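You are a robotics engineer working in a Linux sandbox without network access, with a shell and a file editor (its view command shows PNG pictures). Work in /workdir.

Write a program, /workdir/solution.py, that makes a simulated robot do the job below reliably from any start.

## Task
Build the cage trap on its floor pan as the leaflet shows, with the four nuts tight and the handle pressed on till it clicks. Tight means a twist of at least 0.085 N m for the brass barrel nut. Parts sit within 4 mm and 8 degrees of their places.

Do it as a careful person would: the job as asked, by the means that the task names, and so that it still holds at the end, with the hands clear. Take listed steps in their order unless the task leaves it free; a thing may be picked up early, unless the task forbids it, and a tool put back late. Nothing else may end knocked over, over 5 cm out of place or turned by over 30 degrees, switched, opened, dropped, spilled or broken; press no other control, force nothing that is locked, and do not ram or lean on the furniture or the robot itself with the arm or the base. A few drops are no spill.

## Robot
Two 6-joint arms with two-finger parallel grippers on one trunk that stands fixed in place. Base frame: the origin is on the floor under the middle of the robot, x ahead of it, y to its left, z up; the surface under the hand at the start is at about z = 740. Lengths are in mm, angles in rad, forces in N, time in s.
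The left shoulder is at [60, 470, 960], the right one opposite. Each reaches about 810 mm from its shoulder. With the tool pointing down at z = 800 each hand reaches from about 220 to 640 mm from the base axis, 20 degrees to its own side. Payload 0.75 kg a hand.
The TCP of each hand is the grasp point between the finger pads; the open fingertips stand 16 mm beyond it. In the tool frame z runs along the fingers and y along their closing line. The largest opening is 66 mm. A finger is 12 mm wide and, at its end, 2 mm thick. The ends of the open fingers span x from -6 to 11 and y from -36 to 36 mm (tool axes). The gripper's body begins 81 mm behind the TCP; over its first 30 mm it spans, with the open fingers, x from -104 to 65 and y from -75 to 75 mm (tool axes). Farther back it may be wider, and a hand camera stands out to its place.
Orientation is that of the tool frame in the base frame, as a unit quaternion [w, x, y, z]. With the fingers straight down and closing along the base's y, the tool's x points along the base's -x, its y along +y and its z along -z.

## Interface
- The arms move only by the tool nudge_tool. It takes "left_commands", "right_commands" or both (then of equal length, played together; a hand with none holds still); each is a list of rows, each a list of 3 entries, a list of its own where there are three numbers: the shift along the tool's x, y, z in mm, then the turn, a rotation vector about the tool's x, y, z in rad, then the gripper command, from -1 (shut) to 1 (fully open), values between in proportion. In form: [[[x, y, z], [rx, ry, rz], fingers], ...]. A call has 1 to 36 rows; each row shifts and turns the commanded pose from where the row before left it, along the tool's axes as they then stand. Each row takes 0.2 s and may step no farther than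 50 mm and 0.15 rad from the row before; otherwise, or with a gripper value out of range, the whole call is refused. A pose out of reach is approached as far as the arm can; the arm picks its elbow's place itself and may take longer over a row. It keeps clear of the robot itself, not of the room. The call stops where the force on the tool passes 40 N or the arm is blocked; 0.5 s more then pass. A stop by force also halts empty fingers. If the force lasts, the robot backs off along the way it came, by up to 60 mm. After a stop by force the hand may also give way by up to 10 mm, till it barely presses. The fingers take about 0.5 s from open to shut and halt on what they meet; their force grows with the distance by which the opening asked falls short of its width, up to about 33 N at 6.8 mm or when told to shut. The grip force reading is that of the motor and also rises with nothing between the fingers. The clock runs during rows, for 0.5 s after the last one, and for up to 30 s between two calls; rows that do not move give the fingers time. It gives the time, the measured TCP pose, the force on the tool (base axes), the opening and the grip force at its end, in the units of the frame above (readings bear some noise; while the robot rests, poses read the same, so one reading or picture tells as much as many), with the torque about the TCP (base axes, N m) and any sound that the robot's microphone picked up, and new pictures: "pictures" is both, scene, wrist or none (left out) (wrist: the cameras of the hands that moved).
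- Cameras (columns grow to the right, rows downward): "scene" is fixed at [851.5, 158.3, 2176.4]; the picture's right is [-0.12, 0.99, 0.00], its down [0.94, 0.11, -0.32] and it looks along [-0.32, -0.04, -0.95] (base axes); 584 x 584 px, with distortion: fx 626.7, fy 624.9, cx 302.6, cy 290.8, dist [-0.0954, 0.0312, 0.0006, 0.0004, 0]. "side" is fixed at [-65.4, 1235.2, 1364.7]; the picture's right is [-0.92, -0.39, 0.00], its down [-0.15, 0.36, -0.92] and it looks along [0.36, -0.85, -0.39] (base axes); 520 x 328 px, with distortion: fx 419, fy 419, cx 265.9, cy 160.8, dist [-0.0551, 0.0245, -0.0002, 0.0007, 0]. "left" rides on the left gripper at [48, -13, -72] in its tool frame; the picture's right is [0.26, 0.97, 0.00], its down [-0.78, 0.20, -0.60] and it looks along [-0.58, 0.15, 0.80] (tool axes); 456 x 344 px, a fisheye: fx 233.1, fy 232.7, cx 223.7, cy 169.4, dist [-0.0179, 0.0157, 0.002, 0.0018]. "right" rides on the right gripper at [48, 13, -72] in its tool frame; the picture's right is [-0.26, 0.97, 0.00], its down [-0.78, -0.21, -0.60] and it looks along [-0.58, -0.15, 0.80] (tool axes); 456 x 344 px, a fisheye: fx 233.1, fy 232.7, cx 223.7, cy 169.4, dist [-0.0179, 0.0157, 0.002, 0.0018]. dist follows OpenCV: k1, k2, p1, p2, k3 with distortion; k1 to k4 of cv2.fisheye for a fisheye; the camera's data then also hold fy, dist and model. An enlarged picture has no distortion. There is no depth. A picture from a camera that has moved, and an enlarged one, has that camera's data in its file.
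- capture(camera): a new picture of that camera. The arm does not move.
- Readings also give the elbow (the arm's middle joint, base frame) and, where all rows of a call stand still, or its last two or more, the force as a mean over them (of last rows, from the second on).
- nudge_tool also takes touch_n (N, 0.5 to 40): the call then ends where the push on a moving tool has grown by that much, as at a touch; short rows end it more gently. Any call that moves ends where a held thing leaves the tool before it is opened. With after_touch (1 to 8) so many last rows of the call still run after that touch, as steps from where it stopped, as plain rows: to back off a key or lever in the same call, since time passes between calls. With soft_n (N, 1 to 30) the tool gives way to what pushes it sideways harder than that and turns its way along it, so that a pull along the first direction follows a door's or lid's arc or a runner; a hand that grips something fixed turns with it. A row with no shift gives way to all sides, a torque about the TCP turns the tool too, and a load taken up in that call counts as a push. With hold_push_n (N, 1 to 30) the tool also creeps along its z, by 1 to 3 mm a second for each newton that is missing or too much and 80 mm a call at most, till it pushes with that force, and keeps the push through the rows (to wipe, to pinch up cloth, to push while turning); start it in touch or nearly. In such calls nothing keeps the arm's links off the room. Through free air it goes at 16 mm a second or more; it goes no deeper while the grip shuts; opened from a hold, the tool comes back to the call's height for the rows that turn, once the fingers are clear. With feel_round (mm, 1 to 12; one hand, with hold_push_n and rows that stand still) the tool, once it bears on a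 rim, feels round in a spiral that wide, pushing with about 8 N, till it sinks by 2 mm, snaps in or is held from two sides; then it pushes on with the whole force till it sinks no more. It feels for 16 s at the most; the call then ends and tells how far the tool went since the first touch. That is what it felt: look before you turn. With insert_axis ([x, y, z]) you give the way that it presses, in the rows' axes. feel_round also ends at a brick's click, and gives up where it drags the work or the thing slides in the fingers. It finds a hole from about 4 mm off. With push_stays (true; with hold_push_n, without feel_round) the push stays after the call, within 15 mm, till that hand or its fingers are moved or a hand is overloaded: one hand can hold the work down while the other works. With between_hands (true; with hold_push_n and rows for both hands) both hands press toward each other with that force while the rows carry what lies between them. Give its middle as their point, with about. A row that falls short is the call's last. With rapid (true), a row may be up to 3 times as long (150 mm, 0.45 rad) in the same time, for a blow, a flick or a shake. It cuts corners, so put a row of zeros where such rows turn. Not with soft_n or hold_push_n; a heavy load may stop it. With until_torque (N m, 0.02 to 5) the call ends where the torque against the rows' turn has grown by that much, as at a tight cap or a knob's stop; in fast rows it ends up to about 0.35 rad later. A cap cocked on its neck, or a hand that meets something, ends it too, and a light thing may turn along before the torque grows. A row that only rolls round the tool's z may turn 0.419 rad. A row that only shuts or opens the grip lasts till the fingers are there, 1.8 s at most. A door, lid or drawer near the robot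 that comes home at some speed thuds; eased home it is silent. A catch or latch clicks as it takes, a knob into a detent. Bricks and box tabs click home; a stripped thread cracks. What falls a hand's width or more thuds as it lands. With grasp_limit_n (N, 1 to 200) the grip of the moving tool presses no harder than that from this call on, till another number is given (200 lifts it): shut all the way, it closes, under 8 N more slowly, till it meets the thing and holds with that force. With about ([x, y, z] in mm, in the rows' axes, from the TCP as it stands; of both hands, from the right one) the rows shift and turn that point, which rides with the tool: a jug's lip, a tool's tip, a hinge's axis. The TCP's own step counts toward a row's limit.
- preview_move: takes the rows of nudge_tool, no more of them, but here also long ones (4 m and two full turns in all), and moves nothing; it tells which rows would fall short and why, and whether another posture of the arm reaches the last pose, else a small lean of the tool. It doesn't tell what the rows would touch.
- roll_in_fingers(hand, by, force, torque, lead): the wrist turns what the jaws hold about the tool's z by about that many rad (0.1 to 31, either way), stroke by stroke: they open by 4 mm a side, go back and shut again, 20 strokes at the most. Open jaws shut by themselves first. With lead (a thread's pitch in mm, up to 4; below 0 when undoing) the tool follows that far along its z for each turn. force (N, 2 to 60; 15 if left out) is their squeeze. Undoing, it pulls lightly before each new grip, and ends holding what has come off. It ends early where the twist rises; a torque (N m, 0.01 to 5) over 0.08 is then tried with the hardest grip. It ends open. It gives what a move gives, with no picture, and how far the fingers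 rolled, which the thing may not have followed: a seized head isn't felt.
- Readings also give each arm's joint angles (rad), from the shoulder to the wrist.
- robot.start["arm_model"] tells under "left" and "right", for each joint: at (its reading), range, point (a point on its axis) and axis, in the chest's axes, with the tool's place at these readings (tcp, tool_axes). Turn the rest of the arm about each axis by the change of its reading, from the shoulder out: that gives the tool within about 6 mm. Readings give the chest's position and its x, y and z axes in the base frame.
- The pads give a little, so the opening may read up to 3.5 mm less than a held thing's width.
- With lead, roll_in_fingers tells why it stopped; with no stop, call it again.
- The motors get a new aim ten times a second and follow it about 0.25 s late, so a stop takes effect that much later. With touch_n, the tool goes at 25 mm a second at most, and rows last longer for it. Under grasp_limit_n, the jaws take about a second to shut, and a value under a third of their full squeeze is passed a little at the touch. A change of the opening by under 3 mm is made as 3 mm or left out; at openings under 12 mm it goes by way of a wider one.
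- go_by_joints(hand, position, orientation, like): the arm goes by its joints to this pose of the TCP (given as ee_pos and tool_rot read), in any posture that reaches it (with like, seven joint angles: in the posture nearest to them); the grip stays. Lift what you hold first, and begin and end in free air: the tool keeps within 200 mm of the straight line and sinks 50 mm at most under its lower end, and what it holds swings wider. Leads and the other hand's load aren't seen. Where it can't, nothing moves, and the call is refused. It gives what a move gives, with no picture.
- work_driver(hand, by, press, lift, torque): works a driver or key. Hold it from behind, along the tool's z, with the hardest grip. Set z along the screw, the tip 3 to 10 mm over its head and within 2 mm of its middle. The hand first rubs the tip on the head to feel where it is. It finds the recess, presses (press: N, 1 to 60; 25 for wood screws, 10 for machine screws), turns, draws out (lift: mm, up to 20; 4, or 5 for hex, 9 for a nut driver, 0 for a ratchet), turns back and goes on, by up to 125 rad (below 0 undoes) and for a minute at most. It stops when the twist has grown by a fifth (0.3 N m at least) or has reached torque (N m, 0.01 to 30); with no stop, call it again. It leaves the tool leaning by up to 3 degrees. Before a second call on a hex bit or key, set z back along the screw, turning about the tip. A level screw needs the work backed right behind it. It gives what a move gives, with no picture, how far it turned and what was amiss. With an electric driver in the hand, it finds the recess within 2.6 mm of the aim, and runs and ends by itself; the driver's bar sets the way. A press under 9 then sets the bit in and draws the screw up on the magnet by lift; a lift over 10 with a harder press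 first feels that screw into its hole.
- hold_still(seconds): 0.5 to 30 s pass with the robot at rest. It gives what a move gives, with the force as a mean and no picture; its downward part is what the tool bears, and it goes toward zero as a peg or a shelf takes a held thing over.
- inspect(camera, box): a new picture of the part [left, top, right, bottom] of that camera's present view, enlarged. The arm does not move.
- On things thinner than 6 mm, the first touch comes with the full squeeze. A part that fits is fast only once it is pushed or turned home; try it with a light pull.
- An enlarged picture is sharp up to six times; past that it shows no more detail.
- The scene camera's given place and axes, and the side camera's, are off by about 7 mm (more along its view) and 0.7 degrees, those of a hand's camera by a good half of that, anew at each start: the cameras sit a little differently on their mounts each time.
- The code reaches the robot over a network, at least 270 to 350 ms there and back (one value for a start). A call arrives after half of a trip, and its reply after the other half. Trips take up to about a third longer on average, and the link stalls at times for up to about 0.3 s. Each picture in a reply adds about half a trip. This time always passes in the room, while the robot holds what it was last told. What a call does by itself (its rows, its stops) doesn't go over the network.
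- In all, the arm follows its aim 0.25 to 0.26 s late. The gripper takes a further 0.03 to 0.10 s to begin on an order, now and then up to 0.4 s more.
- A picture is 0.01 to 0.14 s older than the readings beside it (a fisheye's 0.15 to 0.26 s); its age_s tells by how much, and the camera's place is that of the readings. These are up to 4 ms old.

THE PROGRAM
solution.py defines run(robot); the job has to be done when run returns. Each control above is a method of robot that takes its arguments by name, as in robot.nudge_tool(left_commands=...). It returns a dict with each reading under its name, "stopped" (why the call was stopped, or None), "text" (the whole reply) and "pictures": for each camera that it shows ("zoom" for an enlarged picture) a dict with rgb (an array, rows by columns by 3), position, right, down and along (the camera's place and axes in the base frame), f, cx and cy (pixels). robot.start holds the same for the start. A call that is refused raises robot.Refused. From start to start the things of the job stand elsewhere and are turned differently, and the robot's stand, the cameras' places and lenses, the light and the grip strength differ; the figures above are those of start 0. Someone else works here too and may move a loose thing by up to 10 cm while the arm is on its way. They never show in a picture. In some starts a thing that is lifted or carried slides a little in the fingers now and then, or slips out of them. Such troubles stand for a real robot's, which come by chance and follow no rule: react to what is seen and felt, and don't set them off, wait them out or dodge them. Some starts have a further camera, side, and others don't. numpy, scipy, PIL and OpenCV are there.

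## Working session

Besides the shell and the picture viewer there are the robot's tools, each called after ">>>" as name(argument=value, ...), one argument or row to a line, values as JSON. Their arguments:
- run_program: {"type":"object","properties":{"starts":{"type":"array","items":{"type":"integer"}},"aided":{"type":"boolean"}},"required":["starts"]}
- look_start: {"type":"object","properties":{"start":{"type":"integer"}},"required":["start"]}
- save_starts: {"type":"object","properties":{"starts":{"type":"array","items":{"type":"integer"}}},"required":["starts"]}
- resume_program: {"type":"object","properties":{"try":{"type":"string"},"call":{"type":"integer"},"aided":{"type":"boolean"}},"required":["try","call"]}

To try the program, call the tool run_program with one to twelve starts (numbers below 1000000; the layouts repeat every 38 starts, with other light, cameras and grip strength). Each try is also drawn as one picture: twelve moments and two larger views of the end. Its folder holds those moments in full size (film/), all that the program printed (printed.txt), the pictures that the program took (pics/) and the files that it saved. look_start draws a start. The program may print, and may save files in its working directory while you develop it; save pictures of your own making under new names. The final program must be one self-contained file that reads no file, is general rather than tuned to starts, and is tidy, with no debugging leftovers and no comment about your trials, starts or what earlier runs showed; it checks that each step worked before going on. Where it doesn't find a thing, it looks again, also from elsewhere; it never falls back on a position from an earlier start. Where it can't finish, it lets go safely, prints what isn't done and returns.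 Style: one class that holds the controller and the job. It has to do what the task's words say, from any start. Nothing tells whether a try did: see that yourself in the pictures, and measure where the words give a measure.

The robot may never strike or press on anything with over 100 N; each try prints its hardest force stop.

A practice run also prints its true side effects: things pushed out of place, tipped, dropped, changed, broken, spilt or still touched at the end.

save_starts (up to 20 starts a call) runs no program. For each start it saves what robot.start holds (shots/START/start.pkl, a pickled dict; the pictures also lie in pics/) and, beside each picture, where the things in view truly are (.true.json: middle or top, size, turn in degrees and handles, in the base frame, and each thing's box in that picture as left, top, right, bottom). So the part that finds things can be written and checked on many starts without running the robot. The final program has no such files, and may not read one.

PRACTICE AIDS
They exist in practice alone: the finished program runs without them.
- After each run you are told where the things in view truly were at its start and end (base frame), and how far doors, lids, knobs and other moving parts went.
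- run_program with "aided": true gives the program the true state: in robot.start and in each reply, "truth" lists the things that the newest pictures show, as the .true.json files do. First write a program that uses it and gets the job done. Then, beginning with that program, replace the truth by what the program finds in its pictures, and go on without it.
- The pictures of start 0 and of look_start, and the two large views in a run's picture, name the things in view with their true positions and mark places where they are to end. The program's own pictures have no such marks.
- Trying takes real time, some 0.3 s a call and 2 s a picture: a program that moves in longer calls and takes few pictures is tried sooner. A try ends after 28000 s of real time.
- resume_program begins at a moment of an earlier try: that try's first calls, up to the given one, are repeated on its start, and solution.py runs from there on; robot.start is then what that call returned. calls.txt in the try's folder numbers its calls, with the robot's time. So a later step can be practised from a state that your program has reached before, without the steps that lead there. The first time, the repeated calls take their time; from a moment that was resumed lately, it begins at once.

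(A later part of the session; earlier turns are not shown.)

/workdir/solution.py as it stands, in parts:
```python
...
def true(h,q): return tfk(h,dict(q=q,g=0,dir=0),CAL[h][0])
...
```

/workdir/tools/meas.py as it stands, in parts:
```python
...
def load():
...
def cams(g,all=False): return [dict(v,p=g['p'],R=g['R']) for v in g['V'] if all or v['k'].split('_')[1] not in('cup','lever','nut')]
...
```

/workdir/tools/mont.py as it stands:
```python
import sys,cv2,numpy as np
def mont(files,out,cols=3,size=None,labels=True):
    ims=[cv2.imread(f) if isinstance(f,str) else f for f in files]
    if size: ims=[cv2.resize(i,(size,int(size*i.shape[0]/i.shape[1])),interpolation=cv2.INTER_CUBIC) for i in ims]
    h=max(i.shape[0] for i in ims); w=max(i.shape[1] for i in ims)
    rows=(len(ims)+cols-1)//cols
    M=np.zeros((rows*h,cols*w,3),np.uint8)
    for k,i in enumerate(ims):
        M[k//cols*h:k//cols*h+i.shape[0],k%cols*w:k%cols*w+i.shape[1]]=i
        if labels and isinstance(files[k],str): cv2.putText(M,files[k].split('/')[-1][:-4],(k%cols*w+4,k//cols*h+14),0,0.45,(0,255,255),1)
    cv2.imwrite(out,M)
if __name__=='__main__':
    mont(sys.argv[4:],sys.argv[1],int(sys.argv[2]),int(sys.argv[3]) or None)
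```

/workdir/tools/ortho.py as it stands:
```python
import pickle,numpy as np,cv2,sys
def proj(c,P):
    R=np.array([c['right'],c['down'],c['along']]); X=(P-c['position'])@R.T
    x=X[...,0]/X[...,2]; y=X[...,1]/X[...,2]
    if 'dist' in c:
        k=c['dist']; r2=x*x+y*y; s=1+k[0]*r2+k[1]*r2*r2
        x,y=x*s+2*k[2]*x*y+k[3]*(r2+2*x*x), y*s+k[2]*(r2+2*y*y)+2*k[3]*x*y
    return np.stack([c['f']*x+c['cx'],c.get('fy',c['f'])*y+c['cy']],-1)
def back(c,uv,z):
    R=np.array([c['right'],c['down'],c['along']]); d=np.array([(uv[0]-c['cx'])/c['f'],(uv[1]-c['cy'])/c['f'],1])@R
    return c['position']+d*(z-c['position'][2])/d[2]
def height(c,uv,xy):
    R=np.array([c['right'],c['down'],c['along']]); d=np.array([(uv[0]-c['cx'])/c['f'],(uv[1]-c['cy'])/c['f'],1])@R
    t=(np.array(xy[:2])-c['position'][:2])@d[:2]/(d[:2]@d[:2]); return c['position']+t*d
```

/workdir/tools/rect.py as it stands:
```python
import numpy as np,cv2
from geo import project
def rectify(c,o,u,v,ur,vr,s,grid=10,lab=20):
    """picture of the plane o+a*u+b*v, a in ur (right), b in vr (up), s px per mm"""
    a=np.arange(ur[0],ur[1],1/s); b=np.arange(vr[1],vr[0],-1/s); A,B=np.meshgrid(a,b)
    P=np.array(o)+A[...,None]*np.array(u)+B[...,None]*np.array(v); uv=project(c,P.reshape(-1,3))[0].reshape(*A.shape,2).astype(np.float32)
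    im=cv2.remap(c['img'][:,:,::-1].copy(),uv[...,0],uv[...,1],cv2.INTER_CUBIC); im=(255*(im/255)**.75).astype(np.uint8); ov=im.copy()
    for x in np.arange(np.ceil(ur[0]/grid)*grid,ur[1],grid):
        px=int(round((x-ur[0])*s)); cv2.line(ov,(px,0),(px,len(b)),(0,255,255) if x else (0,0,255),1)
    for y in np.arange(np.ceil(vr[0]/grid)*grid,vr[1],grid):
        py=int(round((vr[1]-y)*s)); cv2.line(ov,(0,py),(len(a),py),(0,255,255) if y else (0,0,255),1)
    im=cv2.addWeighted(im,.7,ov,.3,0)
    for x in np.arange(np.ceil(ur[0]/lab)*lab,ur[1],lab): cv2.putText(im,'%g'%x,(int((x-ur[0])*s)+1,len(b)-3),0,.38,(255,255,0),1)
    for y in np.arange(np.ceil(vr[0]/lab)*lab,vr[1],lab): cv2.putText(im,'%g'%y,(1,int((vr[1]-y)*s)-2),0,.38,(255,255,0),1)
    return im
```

View /workdir/v/grip.png

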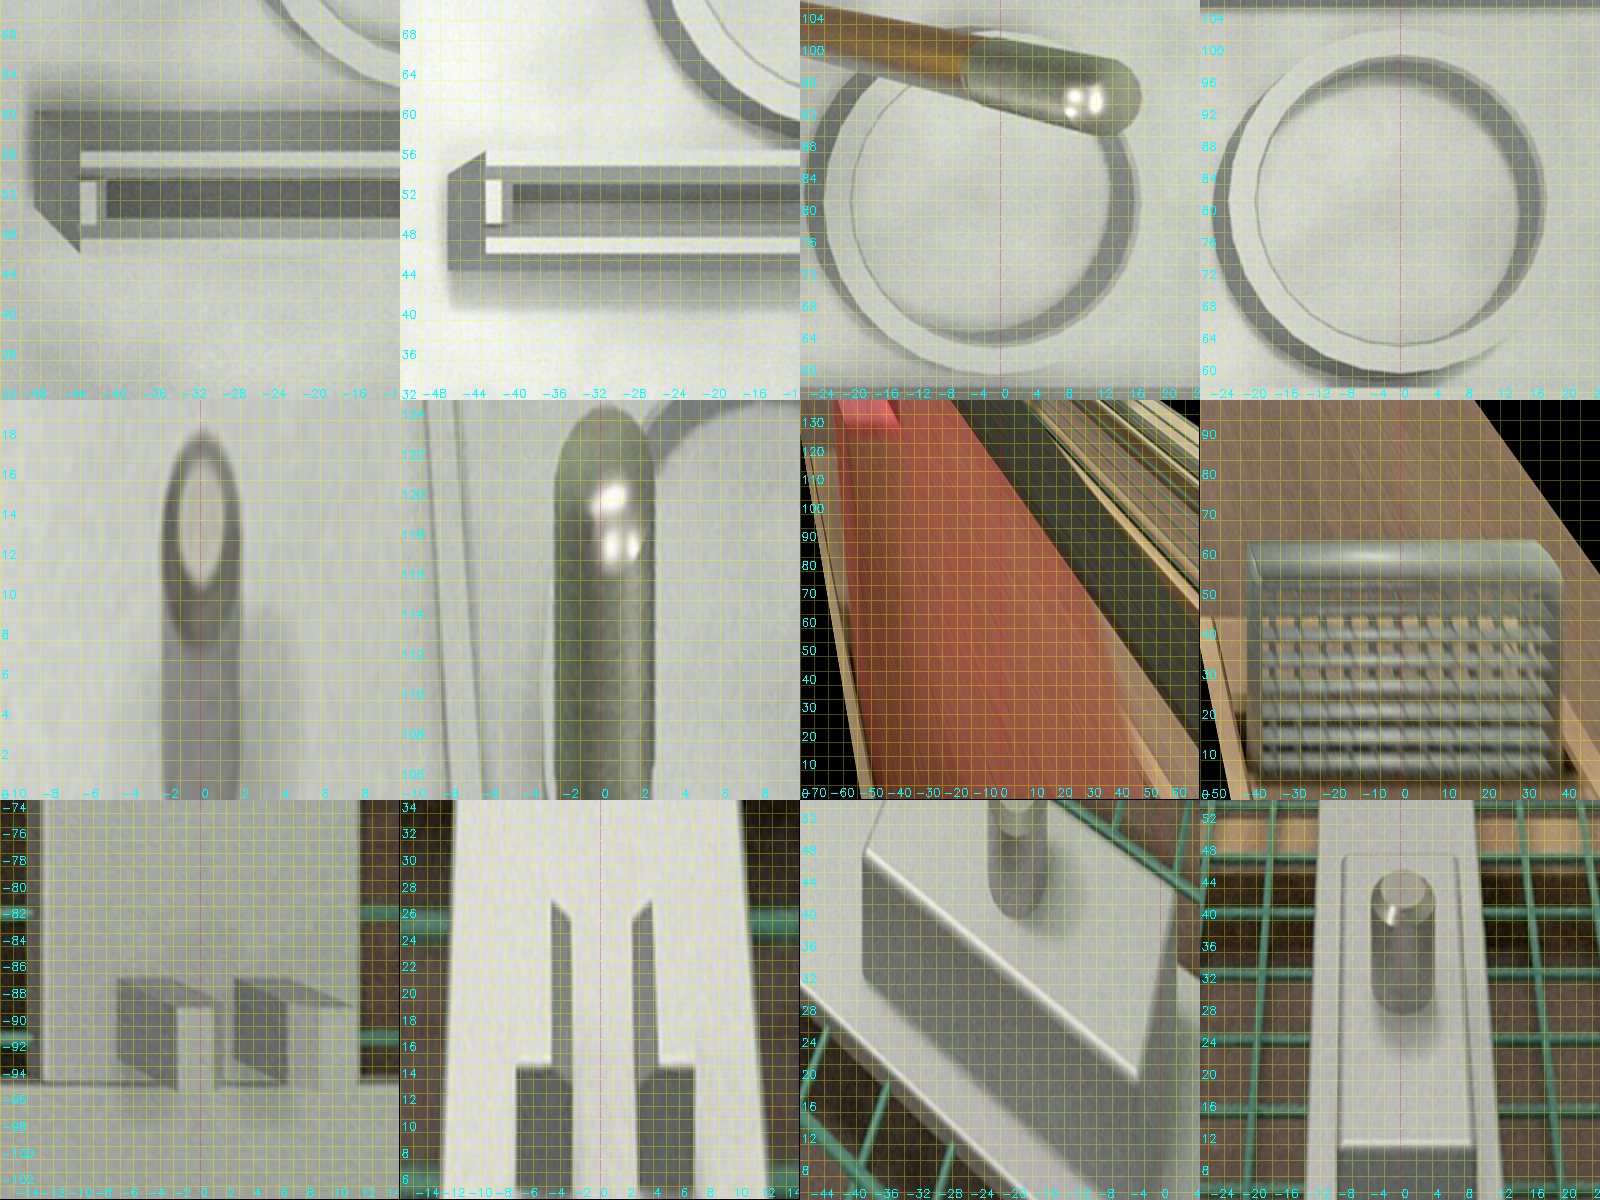

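```bash
cd /workdir && python3 - <<'E'
import sys; sys.path.insert(0,'tools')
import pickle,json
from rect import *
from mont import mont
d=pickle.load(open('runs/008_start0/close.pkl','rb'))
K=np.array([470,60,758.]); X,Y,Z=np.eye(3)
import glob
j=json.load(open(glob.glob('shots/0/**/*scene*.true.json',recursive=True)[0]))
for t in j['things']: print([v for k,v in t.items() if k!='box'])
print(list(t))
ims=[rectify(d['lever1'],[599,102,744],X,Y,(-40,40),(-40,40),6,5,10),rectify(d['lever2'],[599,102,744],X,Y,(-40,40),(-40,40),6,5,10),
rectify(d['handle1'],[297,-67,780],X,Y,(-50,50),(-50,50),4.8,5,10),rectify(d['handle2'],[297,-67,780],X,Y,(-50,50),(-50,50),4.8,5,10),
rectify(d['nut2'],[273,-188,774],X,Y,(-12,12),(-12,12),20,1,2),rectify(d['cup2'],[330,31,784],X,Y,(-24,24),(-24,24),10,2,4)]
mont(ims,'v/grip.png',3)
E
```

```text
['yellow treadle', [325.0, 182.0, 778.0], [85.0, 68.0, 24.0], -90.0, 0, [766.0, 790.0]]
['orange bait cup', [330.0, 31.0, 771.0], [34.0, 33.0, 26.0], 30.0, 0, [758.0, 784.0]]
['grooved corner post', [388.0, -143.0, 810.0], [20.0, 20.0, 105.0], -90.0, 0, [758.0, 863.0]]
['grooved corner post', [388.0, -205.0, 810.0], [20.0, 20.0, 105.0], -90.0, 0, [758.0, 863.0]]
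['grooved corner post', [388.0, -267.0, 810.0], [20.0, 20.0, 105.0], -90.0, 0, [758.0, 863.0]]
['grooved corner post', [388.0, -329.0, 810.0], [20.0, 20.0, 105.0], -90.0, 0, [758.0, 863.0]]
['long green side panel', [555.0, 360.0, 808.0], [204.0, 3.0, 100.0], -90.0, 0, [758.0, 858.0]]
['long green side panel', [490.0, 360.0, 808.0], [204.0, 3.0, 100.0], -90.0, 0, [758.0, 858.0]]
['green end panel', [365.0, 445.0, 808.0], [88.0, 3.0, 100.0], 0.0, 0, [758.0, 858.0]]
['low grey bait guard', [365.0, 375.0, 789.0], [76.0, 3.0, 62.0], 0.0, 0, [758.0, 820.0]]
['red drop shutter', [365.0, 302.0, 825.0], [88.0, 3.0, 135.0], 0.0, 2, [758.0, 893.0]]
['trap roof', [515.0, -240.0, 786.0], [240.0, 126.0, 32.0], -90.0, 0, [770.0, 802.0]]
['blue trigger lever', [599.0, 102.0, 748.0], [60.0, 14.0, 16.0], -88.0, 0, [740.0, 756.0]]
['brass barrel nut', [273.0, -188.0, 766.0], [14.0, 14.0, 16.0], 21.0, 0, [758.0, 774.0]]
['brass barrel nut', [330.0, -280.0, 766.0], [14.0, 14.0, 16.0], 32.0, 0, [758.0, 774.0]]
['brass barrel nut', [424.0, -306.0, 766.0], [14.0, 14.0, 16.0], -177.0, 0, [758.0, 774.0]]
['name', 'centre', 'size', 'yaw', 'tilt', 'foot_top_z', 'box']
```

View /workdir/v/grip.png

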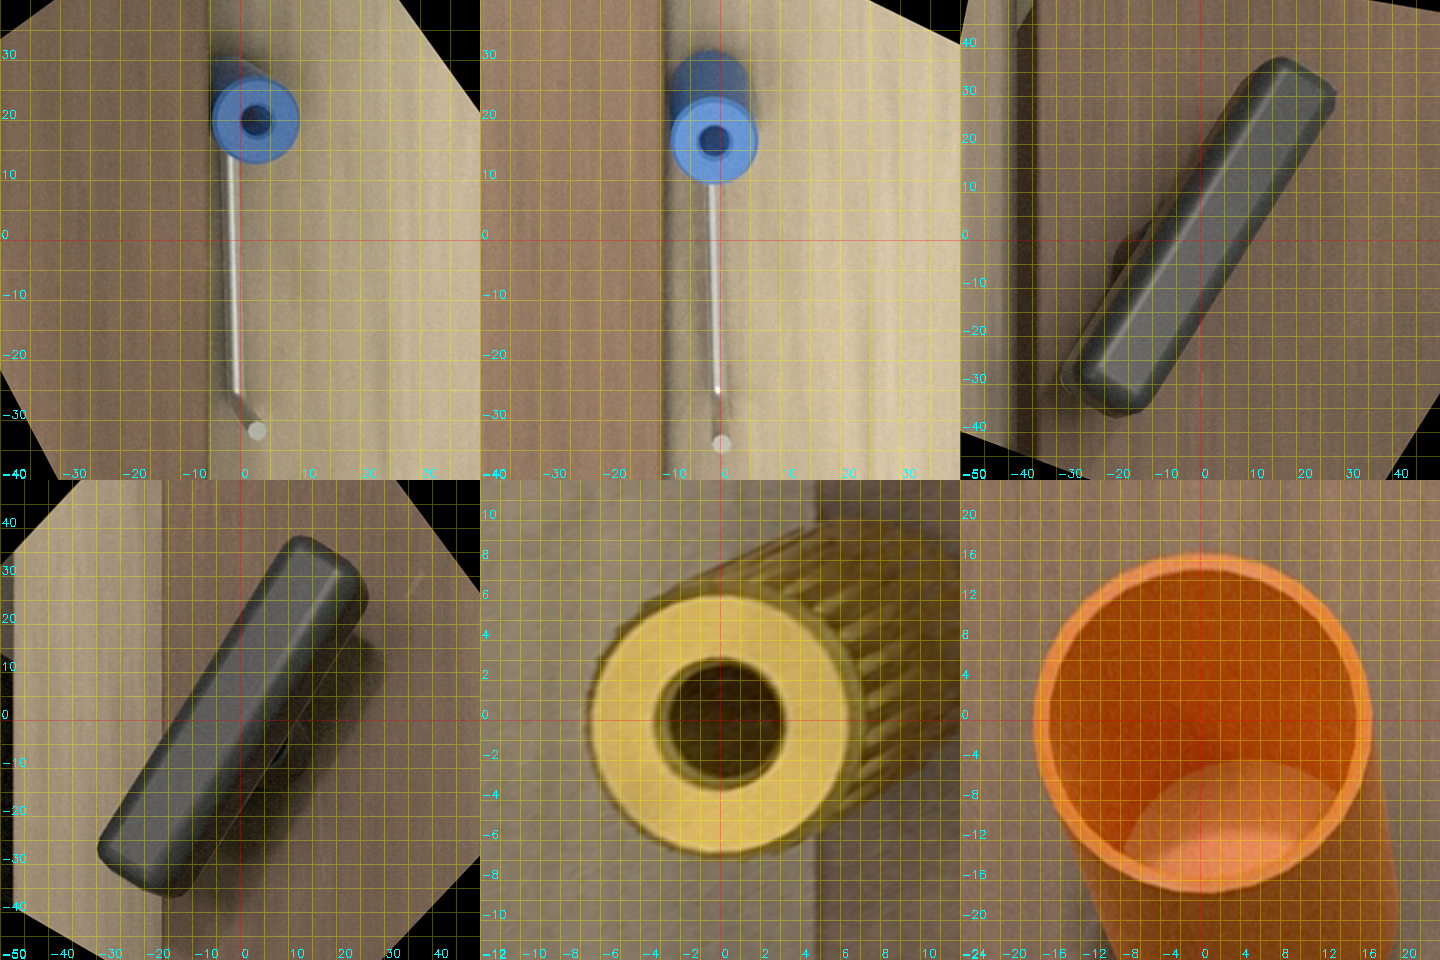

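```bash
cd /workdir && python3 - <<'E'
import json,glob,numpy as np
for s in range(20):
    T={}
    j=json.load(open(glob.glob(f'shots/{s}/**/*scene*.true.json',recursive=True)[0]))
    th=j['things']; r=[t for t in th if 'roof' in t['name']][0]; K=np.array(r['centre'])-[45,-300,28]
    print(s,K[:2],' '.join('%s(%d,%d,%d%s)'%(t['name'].split()[-1],*(np.array(t['centre'])-K),(' y%d'%t['yaw'] if 'lever' in t['name'] else '')+(' T%d'%t['tilt'] if t['tilt'] else '')) for t in th if t['name'].split()[-1] in('nut','cup','lever','handle')))
E
```

```text
0 [470.  60.] cup(-140,-29,13) lever(129,42,-10 y-88) nut(-197,-248,8) nut(-140,-340,8) nut(-46,-366,8)
1 [520. 110.] cup(-220,11,2 T36) lever(118,18,8 y-26) nut(-207,-149,-10) nut(-149,-304,8) nut(-45,-268,8)
2 [570. -90.] cup(-126,-76,13) lever(-183,-215,8 y-157) nut(-193,-126,8) nut(-126,-306,8) nut(-162,-411,8)
3 [520. -90.] cup(-190,-126,13) lever(-209,-289,8 y-142) nut(-190,-6,8) nut(-45,-384,8) nut(-151,-308,8)
4 [470. 110.] cup(-179,41,13) lever(-219,-143,-13 y88 T90) nut(-207,-66,-10) nut(-150,-286,8) nut(-70,-427,8)
5 [570. -40.] cup(101,-35,13) lever(-169,-36,8 y-109) nut(-189,-195,8) nut(-174,-428,8) nut(-160,-283,8)
6 [520.  60.] cup(-191,-34,13) lever(-118,14,8 y39) nut(-177,-203,8) nut(-161,-326,8) nut(-43,-410,8)
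7 [470.  10.] cup(-66,-160,13) lever(-182,-49,8 y66) nut(-73,-437,8) nut(-49,-339,8) nut(-121,-268,8)
8 [470.  10.] cup(-186,0,13) lever(111,9,8 y86) nut(-125,-16,8) nut(-40,-261,8) nut(-168,-293,8)
9 [520. -40.] cup(-138,-218,13) lever(-147,23,8 y-20) nut(-199,-292,8) nut(-161,-394,8) nut(-127,-351,8)
10 [520. -40.] cup(-122,18,13) lever(-227,-51,-13 y-87 T90) nut(-149,-137,8) nut(-115,-327,8) nut(-47,-423,8)
11 [520.  60.] cup(-179,43,13) lever(-130,-70,8 y8) nut(-70,-163,8) nut(-53,-422,8) nut(-131,-299,8)
12 [620.  60.] cup(-196,-59,13) lever(-134,-105,8 y-126) nut(-176,-425,8) nut(-48,-336,8) nut(-121,-292,8)
13 [570.  10.] cup(-196,-144,13) lever(-140,-37,8 y88) nut(-58,-161,8) nut(-90,-421,8) nut(-121,-335,8)
14 [520.  10.] cup(-163,-181,13) lever(107,96,8 y131) nut(33,-152,8) nut(-124,-335,8) nut(-166,-405,8)
15 [470.  60.] cup(119,41,13) lever(-188,261,8 y-80) nut(-115,-133,8) nut(-173,-374,8) nut(-124,-406,8)
16 [520.  10.] cup(-186,-100,13) lever(120,165,8 y11) nut(-46,-191,8) nut(-143,-357,8) nut(-40,-267,8)
17 [520.  10.] cup(-128,23,13) lever(-145,-48,8 y-90) nut(-187,-271,8) nut(-151,-327,8) nut(-121,-300,8)
18 [570.  60.] cup(-181,320,13) lever(-114,-101,8 y69) nut(-41,-193,8) nut(-42,-400,8) nut(-150,-423,8)
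19 [520. -90.] cup(-146,-215,13) lever(-213,32,-10 y82) nut(-210,-323,-12 T90) nut(-125,-294,8) nut(-41,-261,8)
```

```bash
cd /workdir
sed -n 1,45p tools/meas.py; python3 - <<'E'
import pickle,numpy as np
m=pickle.load(open('meas.pkl','rb')); print({k:round(float(v),1) for k,v in m[0].items()}); print(type(m[1]),len(m[1]), [ (k) for k in (m[1][0] if isinstance(m[1],list) else list(m[1])[:30])])
s=pickle.load(open('shots/0/start.pkl','rb')); print({k:v for k,v in s['pictures']['left'].items() if k!='rgb'}); print(list(s))
g=pickle.load(open('runs/006_start0/cal2.pkl','rb')); e=[e for e in g['log'] if 'pic' in e]; print(len(e),{k:v for k,v in e[0]['pic'].items() if k!='rgb'})
g=pickle.load(open('runs/005_start1/geo.pkl','rb')); print(list(g))
E
```

```text
import sys; sys.path.insert(0,'tools')
from geo import *
from mont import mont
np.set_printoptions(precision=2,suppress=True,linewidth=160)
P0=dict(px=470,py=62,phx=67,phy=125,pz=3,rx=53,ry=111,rr=2.5,rtop=122,pinx=24,piny=20,pinr=2,pintop=14,sy=53,shx=42,shy=4.5,stop=17,six=39,siy=2.5,cy=83,cro=21.5,cri=18.5,ctop=9,
 ribl=101,ribs=45,ribw=1.2,ribz=6,bx0=270,bx1=590,by0=-380,by1=490,clx=73,cly=131,clw=6,cll=40,cls=25,clz=8,
 rfz0=12,rfz1=14,rfr=3.5,rfy0=-103,rfy1=-93,rfy2=103,rfx=46,rfm=12,bly0=0,bly1=40,blx=8,blz=30,sty=14,str=4,stz=44,lpy=-53,lpr=2,lpz=34,
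 trz=10,trh=28,trr=3.2,tabx=16,tabt=3,raw=7,raz=16,rae=9,poc=7,por=3.5,pog=2.5)
def model(p,cam=None):
    class O: pass
    o=O(); o.__dict__.update(p); M=[]
    def at(x,y,L):
        for q in L:
            q=list(q); d=np.array([x,y,758.]); q[1]=q[1]+d
            if q[0] in('box','cyl','line'): q[2]=q[2]+d
            M.append(tuple(q))
    at(0,0,[box(o.bx0,o.bx1,o.by0,o.by1,-18,0)])
    L=[cbox(0,0,o.phx,o.phy,0,o.pz),cbox(0,o.sy,o.shx,o.shy,o.pz,o.stop)]+rect(0,o.sy,o.six,o.siy,o.stop)+[cyl((0,o.cy,o.pz),(0,o.cy,o.ctop),o.cro),ring((0,o.cy,o.ctop),o.cri)]
    for a in(-1,1):
        for b in(-1,1): L+=[cyl((a*o.rx,b*o.ry,o.pz),(a*o.rx,b*o.ry,o.rtop-o.rr),o.rr,False),ball((a*o.rx,b*o.ry,o.rtop-o.rr),o.rr),ring((a*o.rx,b*o.ry,o.pz),o.rr)]
        L+=[cyl((a*o.pinx,o.piny,o.pz),(a*o.pinx,o.piny,o.pintop),o.pinr),cbox(a*o.rx,0,o.ribw,o.ribl,o.pz,o.ribz),cbox(0,a*o.ry,o.ribs,o.ribw,o.pz,o.ribz)]
        L+=[cbox(a*o.clx,0,o.clw,o.cll,0,o.clz),cbox(0,a*o.cly,o.cls,o.clw,0,o.clz)]
    at(o.px,o.py,L)
    L=[box(-o.rfx,o.rfx,o.rfy0,o.rfy1,o.rfz0,o.rfz1),box(-o.rfx,o.rfx,o.rfy2,120,o.rfz0,o.rfz1),box(-o.rfm,o.rfm,o.rfy1,o.rfy2,o.rfz0,o.rfz1),box(-o.blx,o.blx,o.bly0,o.bly1,o.rfz1,o.blz),cyl((0,o.sty,o.blz),(0,o.sty,o.stz),o.str),cyl((0,o.lpy,o.rfz1),(0,o.lpy,o.lpz),o.lpr)]
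    for a in(-1,1):
        L+=[cbox(a*(63+o.rfx)/2,0,(63-o.rfx)/2,120,o.rfz0,o.rfz1)]+[ring((a*o.rx,b*o.ry,o.rfz1),o.rfr) for b in(-1,1)]
    at(515,-240,L)
    at(325,182.5,[cbox(0,0,34,42.5,8,o.trz),box(-o.tabx,o.tabx,42.5-o.tabt,42.5,o.trz,32)]+[ring((a*o.pinx,o.trh,o.trz),o.trr) for a in(-1,1)])
    for x in (490,555): at(x,360,[cbox(0,0,o.raw,102+o.rae,0,o.raz),cbox(0,0,1,102,0,99,False)])
    for y,h,z in((445,44,99),(375,38,61),(305,44,135)): at(365,y,[cbox(0,0,h+o.rae,o.raw,0,o.raz),cbox(0,0,h,1,0,z,False)])
    for k in range(4):
        at(385,-140-62*k,[cbox(0,0,o.poc,o.poc,0,105),ring((0,0,105),o.por),box(o.poc,13,o.pog,o.poc,0,105),box(o.poc,13,-o.poc,-o.pog,0,105),box(o.pog,o.poc,-13,-o.poc,0,105),box(-o.poc,-o.pog,-13,-o.poc,0,105)])
    return M
def load():
    G=[]
    for s in [1,2,4,6,8,10,11,19]:
        g=pickle.load(open(f'runs/005_start{s}/geo.pkl','rb'))
        for c in('scene','side'):
            V=[(k,v) for k,v in g['pics'].items() if k.startswith(c+'_')]
            if not V: continue
            v=V[0][1]; R=np.array([v['right'],v['down'],v['along']]); R=Rot.from_matrix(R).as_matrix()
            G.append(dict(name=f'{s}{c}',p=v['position']-g['o'],R=R,p0=v['position']-g['o'],R0=R,V=[dict(k=k,f=v['f'],c=np.array([v['cx'],v['cy']])-0.5,img=v['rgb']) for k,v in V]))
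    return G
def cams(g,all=False): return [dict(v,p=g['p'],R=g['R']) for v in g['V'] if all or v['k'].split('_')[1] not in('cup','lever','nut')]
if __name__=='__main__':
{'px': 470.0, 'py': 60.0, 'phx': 65.6, 'phy': 124.6, 'pz': 3.0, 'rx': 52.0, 'ry': 110.0, 'rr': 2.4, 'rtop': 121.5, 'pinx': 24.0, 'piny': 20.0, 'pinr': 1.9, 'pintop': 13.2, 'sy': 50.4, 'shx': 41.6, 'shy': 3.4, 'stop': 16.5, 'six': 40.1, 'siy': 1.8, 'cy': 82.1, 'cro': 17.9, 'cri': 18.0, 'ctop': 8.5, 'ribl': 101.9, 'ribs': 44.0, 'ribw': 1.3, 'ribz': 6.8, 'bx0': 270.3, 'bx1': 589.6, 'by0': -379.8, 'by1': 499.5, 'clx': 72.9, 'cly': 131.9, 'clw': 5.8, 'cll': 39.7, 'cls': 24.7, 'clz': 7.8, 'rfz0': 15.0, 'rfz1': 15.0, 'rfr': 3.5, 'rfy0': -106.0, 'rfy1': -94.2, 'rfy2': 104.1, 'rfx': 45.6, 'rfm': 11.9, 'bly0': 0.3, 'bly1': 39.7, 'blx': 7.6, 'blz': 31.8, 'sty': 10.3, 'str': 7.7, 'stz': 47.2, 'lpy': -52.1, 'lpr': 2.0, 'lpz': 33.4, 'trz': 9.9, 'trh': 27.6, 'trr': 3.1, 'tabx': 16.0, 'tabt': 2.7, 'raw': 9.1, 'raz': 16.1, 'rae': 9.2, 'poc': 6.9, 'por': 3.1, 'pog': 2.1}
<class 'list'> 16 [array([ 279.42463045, -656.28345852, 1485.80979572]), array([[ 0.96753449, -0.25157609, -0.02421758],
       [-0.2032635 , -0.71760576, -0.66612756],
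       [ 0.15020309,  0.64942394, -0.74544455]])]
{'position': array([ 308. ,  205.8, 1093.1]), 'right': array([-0.2557,  0.9667,  0.0123]), 'down': array([0.782 , 0.1993, 0.5905]), 'along': array([ 0.5684,  0.1606, -0.807 ]), 'f': 233.1, 'cx': 223.7, 'cy': 169.4, 'fy': 232.7, 'dist': array([-0.0179,  0.0157,  0.002 ,  0.0018]), 'model': 'fisheye', 'age_s': 0.182}
['stopped', 'text', 't', 'left_ee_pos', 'left_tool_rot', 'left_ft_force', 'left_wrist_torque', 'left_opening', 'left_finger_force', 'left_joint angles', 'left_elbow', 'right_ee_pos', 'right_tool_rot', 'right_ft_force', 'right_wrist_torque', 'right_opening', 'right_finger_force', 'right_joint angles', 'right_elbow', 'chest position', 'chest axes', 'pictures', 'arm_model']
64 {'position': array([ 459. ,   42.1, 1081.6]), 'right': array([ 0.1955, -0.9524,  0.234 ]), 'down': array([-0.8926, -0.074 ,  0.4448]), 'along': array([-0.4063, -0.2958, -0.8645]), 'f': 317.2, 'cx': 227.1, 'cy': 365.9, 'age_s': 0.203}
['o', 'truth', 'pics', 'truth_scene', 'truth_scene_pan1', 'truth_scene_pan2', 'truth_scene_pan3', 'truth_scene_tre', 'truth_scene_post1', 'truth_scene_post2', 'truth_scene_roof1', 'truth_scene_roof2', 'truth_scene_shut', 'truth_scene_end', 'truth_scene_long1', 'truth_scene_long2', 'truth_scene_cup', 'truth_scene_lever', 'truth_scene_nut', 'truth_side', 'truth_side_pan1', 'truth_side_pan2', 'truth_side_pan3', 'truth_side_tre', 'truth_side_post1', 'truth_side_post2', 'truth_side_roof1', 'truth_side_roof2', 'truth_side_shut', 'truth_side_end', 'truth_side_long1', 'truth_side_long2', 'truth_side_cup', 'truth_side_lever', 'truth_side_nut']
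```

```bash
cd /workdir && python3 - <<'E'
import sys; sys.path.insert(0,'tools')
from meas import *
from rect import *
G=load(); cs=pickle.load(open('meas.pkl','rb'))[1]
for g,c in zip(G,cs): g['p'],g['R']=c
K=np.array([470,60,758.]); X,Y,Z=np.eye(3)
C={}
for g in G:
    print(g['name'],np.round(g['p']-K),end=' ')
    for c in cams(g,True): C[g['name']+c['k'].split('_')[1]]=c
pickle.dump(C,open('v/C.pkl','wb'))
E
```

```text
1scene [-191. -716.  728.] 1side [ -532. -1159.   447.] 2scene [  93.  215. 1066.] 2side [-476. -852.  315.] 4scene [  33. -143. 1070.] 4side [-389. -852.  493.] 6scene [-239. -197. 1044.] 6side [-184. -848.  526.] 8scene [ 223. -129. 1024.] 8side [-218. -839.  536.] 10scene [  52.  -23. 1089.] 10side [-286. -920.  409.] 11scene [-216. -341. 1022.] 11side [ -288. -1173.   653.] 19scene [ 195.  148. 1055.] 19side [-500. -777.  542.] 
```

```bash
cd /workdir && python3 - <<'E'
import sys; sys.path.insert(0,'tools')
from rect import *
from mont import mont
import pickle
C=pickle.load(open('v/C.pkl','rb'))
K=np.array([470,60,758.]); X,Y,Z=np.eye(3)
ims=[rectify(C['2sideshut'],K+[-105,242,0],X,Z,(-65,65),(10,140),4,5,10),
rectify(C['11scenepost1'],K+[-85,-262,105],X,Y,(-16,16),(-16,16),16.25,1,2),
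rectify(C['4sceneroof1'],K+[45,-300,12],X,Y,(-75,75),(-20,130),3.47,5,10),
rectify(C['4sceneroof2'],K+[45,-300,12],X,Y,(-75,75),(-130,20),3.47,5,10),
rectify(C['2sidetre'],K+[-145,80,0],X,Z,(-50,50),(-30,70),5.2,5,10),
rectify(C['4sidepost2'],K+[-85,-399,0],X,Z,(-16,16),(85,117),16.25,1,2)]
mont(ims,'v/grip.png',3)
E
```

```text
(no output)
```

View /workdir/v/grip.png

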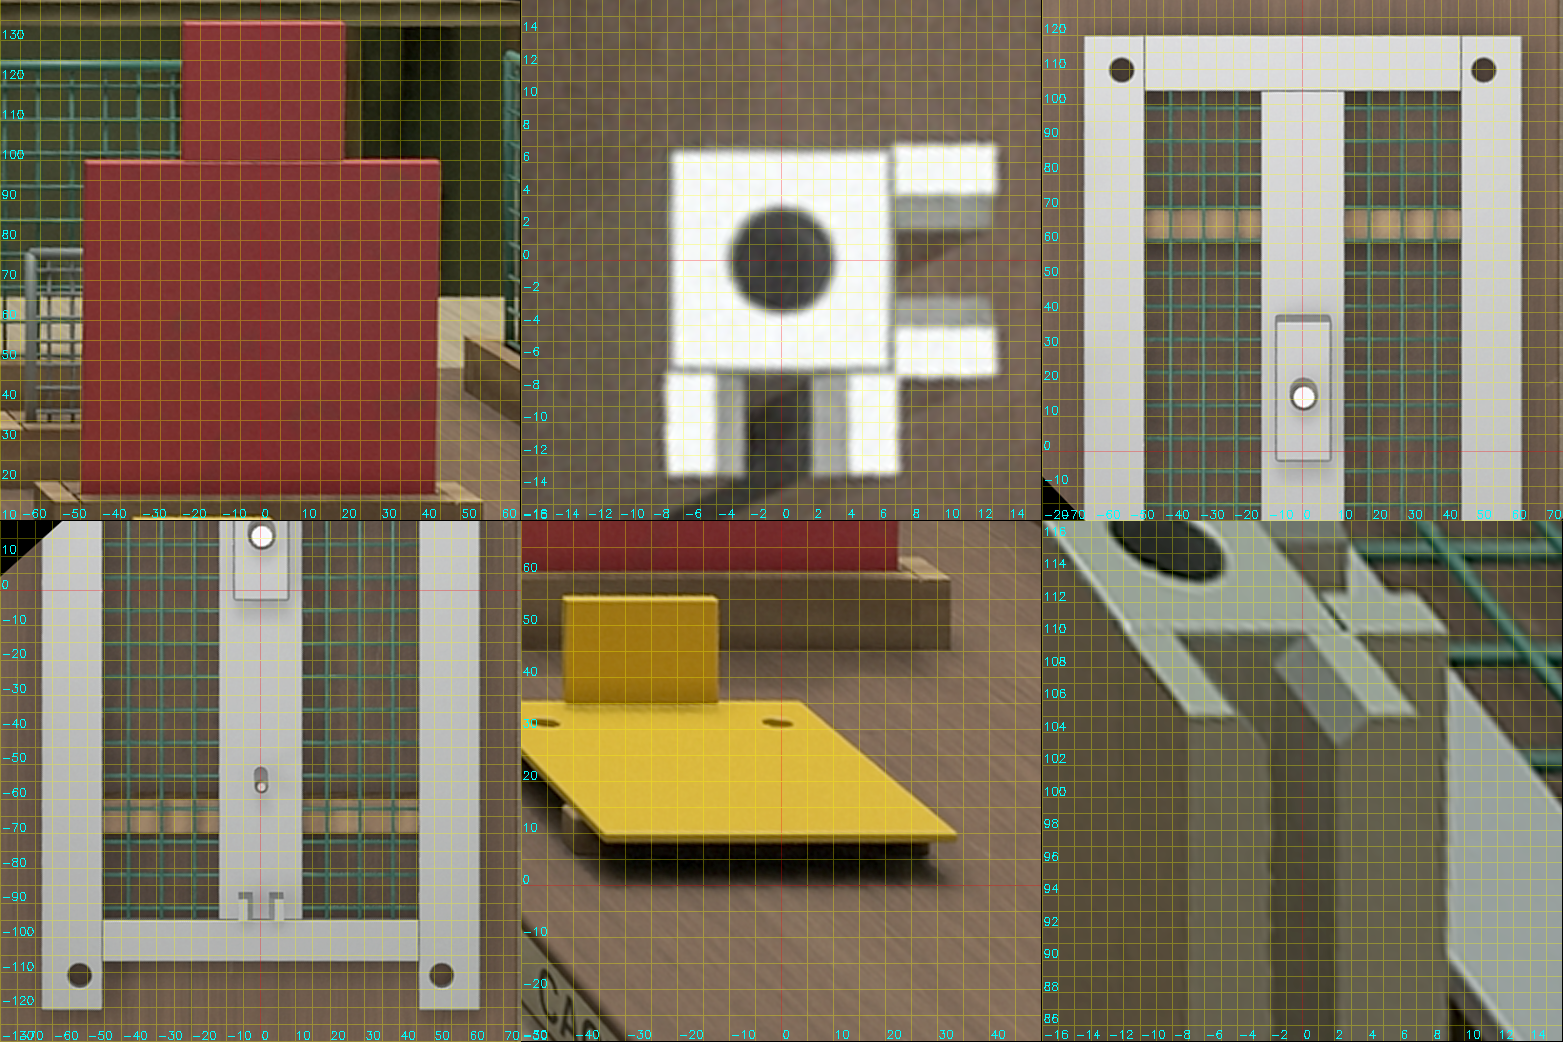

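```bash
cd /workdir
python3 - <<'E'
import sys; sys.path.insert(0,'tools')
import pickle,numpy as np,cv2,json,glob
from ortho import proj
from mont import mont
ims=[]
for s,c in [(0,'scene'),(0,'side'),(1,'scene'),(3,'scene'),(5,'scene'),(6,'scene'),(7,'scene'),(9,'scene'),(12,'scene'),(13,'scene'),(16,'scene'),(18,'scene')]:
    p=pickle.load(open(f'shots/{s}/start.pkl','rb'))['pictures'][c]; im=p['rgb'][:,:,::-1].copy()
    th=json.load(open(glob.glob(f'shots/{s}/**/*scene*.true.json',recursive=True)[0]))['things']; K=np.array([t for t in th if 'roof' in t['name']][0]['centre'])-[45,-300,28]
    def L(P,col): cv2.polylines(im,[np.int32(proj(p,np.concatenate([np.linspace(a,b,10) for a,b in zip(P,P[1:])])))],False,col,1)
    if c=='scene': L(np.array([[-100,-580,833],[120,-580,833],[120,580,833],[-100,580,833.]]),(0,0,255))
    else: L(np.array([[120,-580,833],[120,580,833],[-100,580,833.]]),(0,0,255))
    L(K+np.array([[160,-400,-18],[160,400,-18.]]),(255,0,0))
    ims.append(im)
mont(ims,'v/grip.png',4,480)
for s in range(20):
    p=pickle.load(open(f'shots/{s}/start.pkl','rb'))['pictures']; print(s,p['scene']['position'].round(),p['scene']['f'],p['scene']['rgb'].shape[:2],p['left']['rgb'].shape[:2],p['left']['f'],p['side']['position'].round() if 'side' in p else '')
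E
```

```text
0 [ 852.  158. 2176.] 626.7 (584, 584) (344, 456) 233.1 [ -65. 1235. 1365.]
1 [ 327. -611. 1490.] 541.6 (584, 584) (344, 456) 233.1 [  -13. -1046.  1203.]
2 [ 665.  122. 1809.] 445.0 (584, 584) (344, 456) 233.1 [  91. -944. 1074.]
3 [ -34.   86. 2129.] 606.1 (584, 584) (344, 456) 233.1 [ 127. -912. 1295.]
4 [ 500.  -33. 1838.] 434.3 (584, 584) (344, 456) 233.1 [  84. -735. 1251.]
5 [ 278.  232. 1815.] 461.7 (584, 584) (344, 456) 233.1 [ 322.  828. 1225.]
6 [ 279. -134. 1809.] 496.0 (584, 584) (344, 456) 233.1 [ 335. -788. 1286.]
7 [ -20.  316. 2100.] 619.9 (584, 584) (344, 456) 233.1 [  -19. -1186.  1215.]
8 [ 702. -127. 1791.] 464.2 (584, 584) (344, 456) 233.1 [ 256. -834. 1292.]
9 [ 609. -200. 1837.] 471.5 (584, 584) (344, 456) 233.1 [ -29. -821. 1246.]
10 [ 568.  -61. 1843.] 497.1 (584, 584) (344, 456) 233.1 [ 236. -945. 1160.]
11 [ 307. -283. 1786.] 461.4 (584, 584) (344, 456) 233.1 [  233. -1113.  1409.]
12 [ 274.  -49. 1988.] 533.8 (584, 584) (344, 456) 233.1 [    3. -1008.  1263.]
13 [ 179.  193. 1784.] 460.6 (584, 584) (344, 456) 233.1 [ 196. 1206. 1218.]
14 [  39. -785. 1274.] 627.7 (584, 584) (344, 456) 233.1 [ 146.  832. 1274.]
15 [ 218. -157. 1844.] 480.3 (584, 584) (344, 456) 233.1 [  61. -787. 1245.]
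16 [ 503.  412. 2136.] 633.8 (584, 584) (344, 456) 233.1 [ 290. -838. 1305.]
17 [ 644.  156. 1861.] 451.9 (584, 584) (344, 456) 233.1 [ 291.  880. 1300.]
18 [ 317.  100. 1831.] 466.1 (584, 584) (344, 456) 233.1 [ 512. -791. 1305.]
19 [ 716.   50. 1817.] 480.0 (584, 584) (344, 456) 233.1 [  20. -861. 1297.]
```

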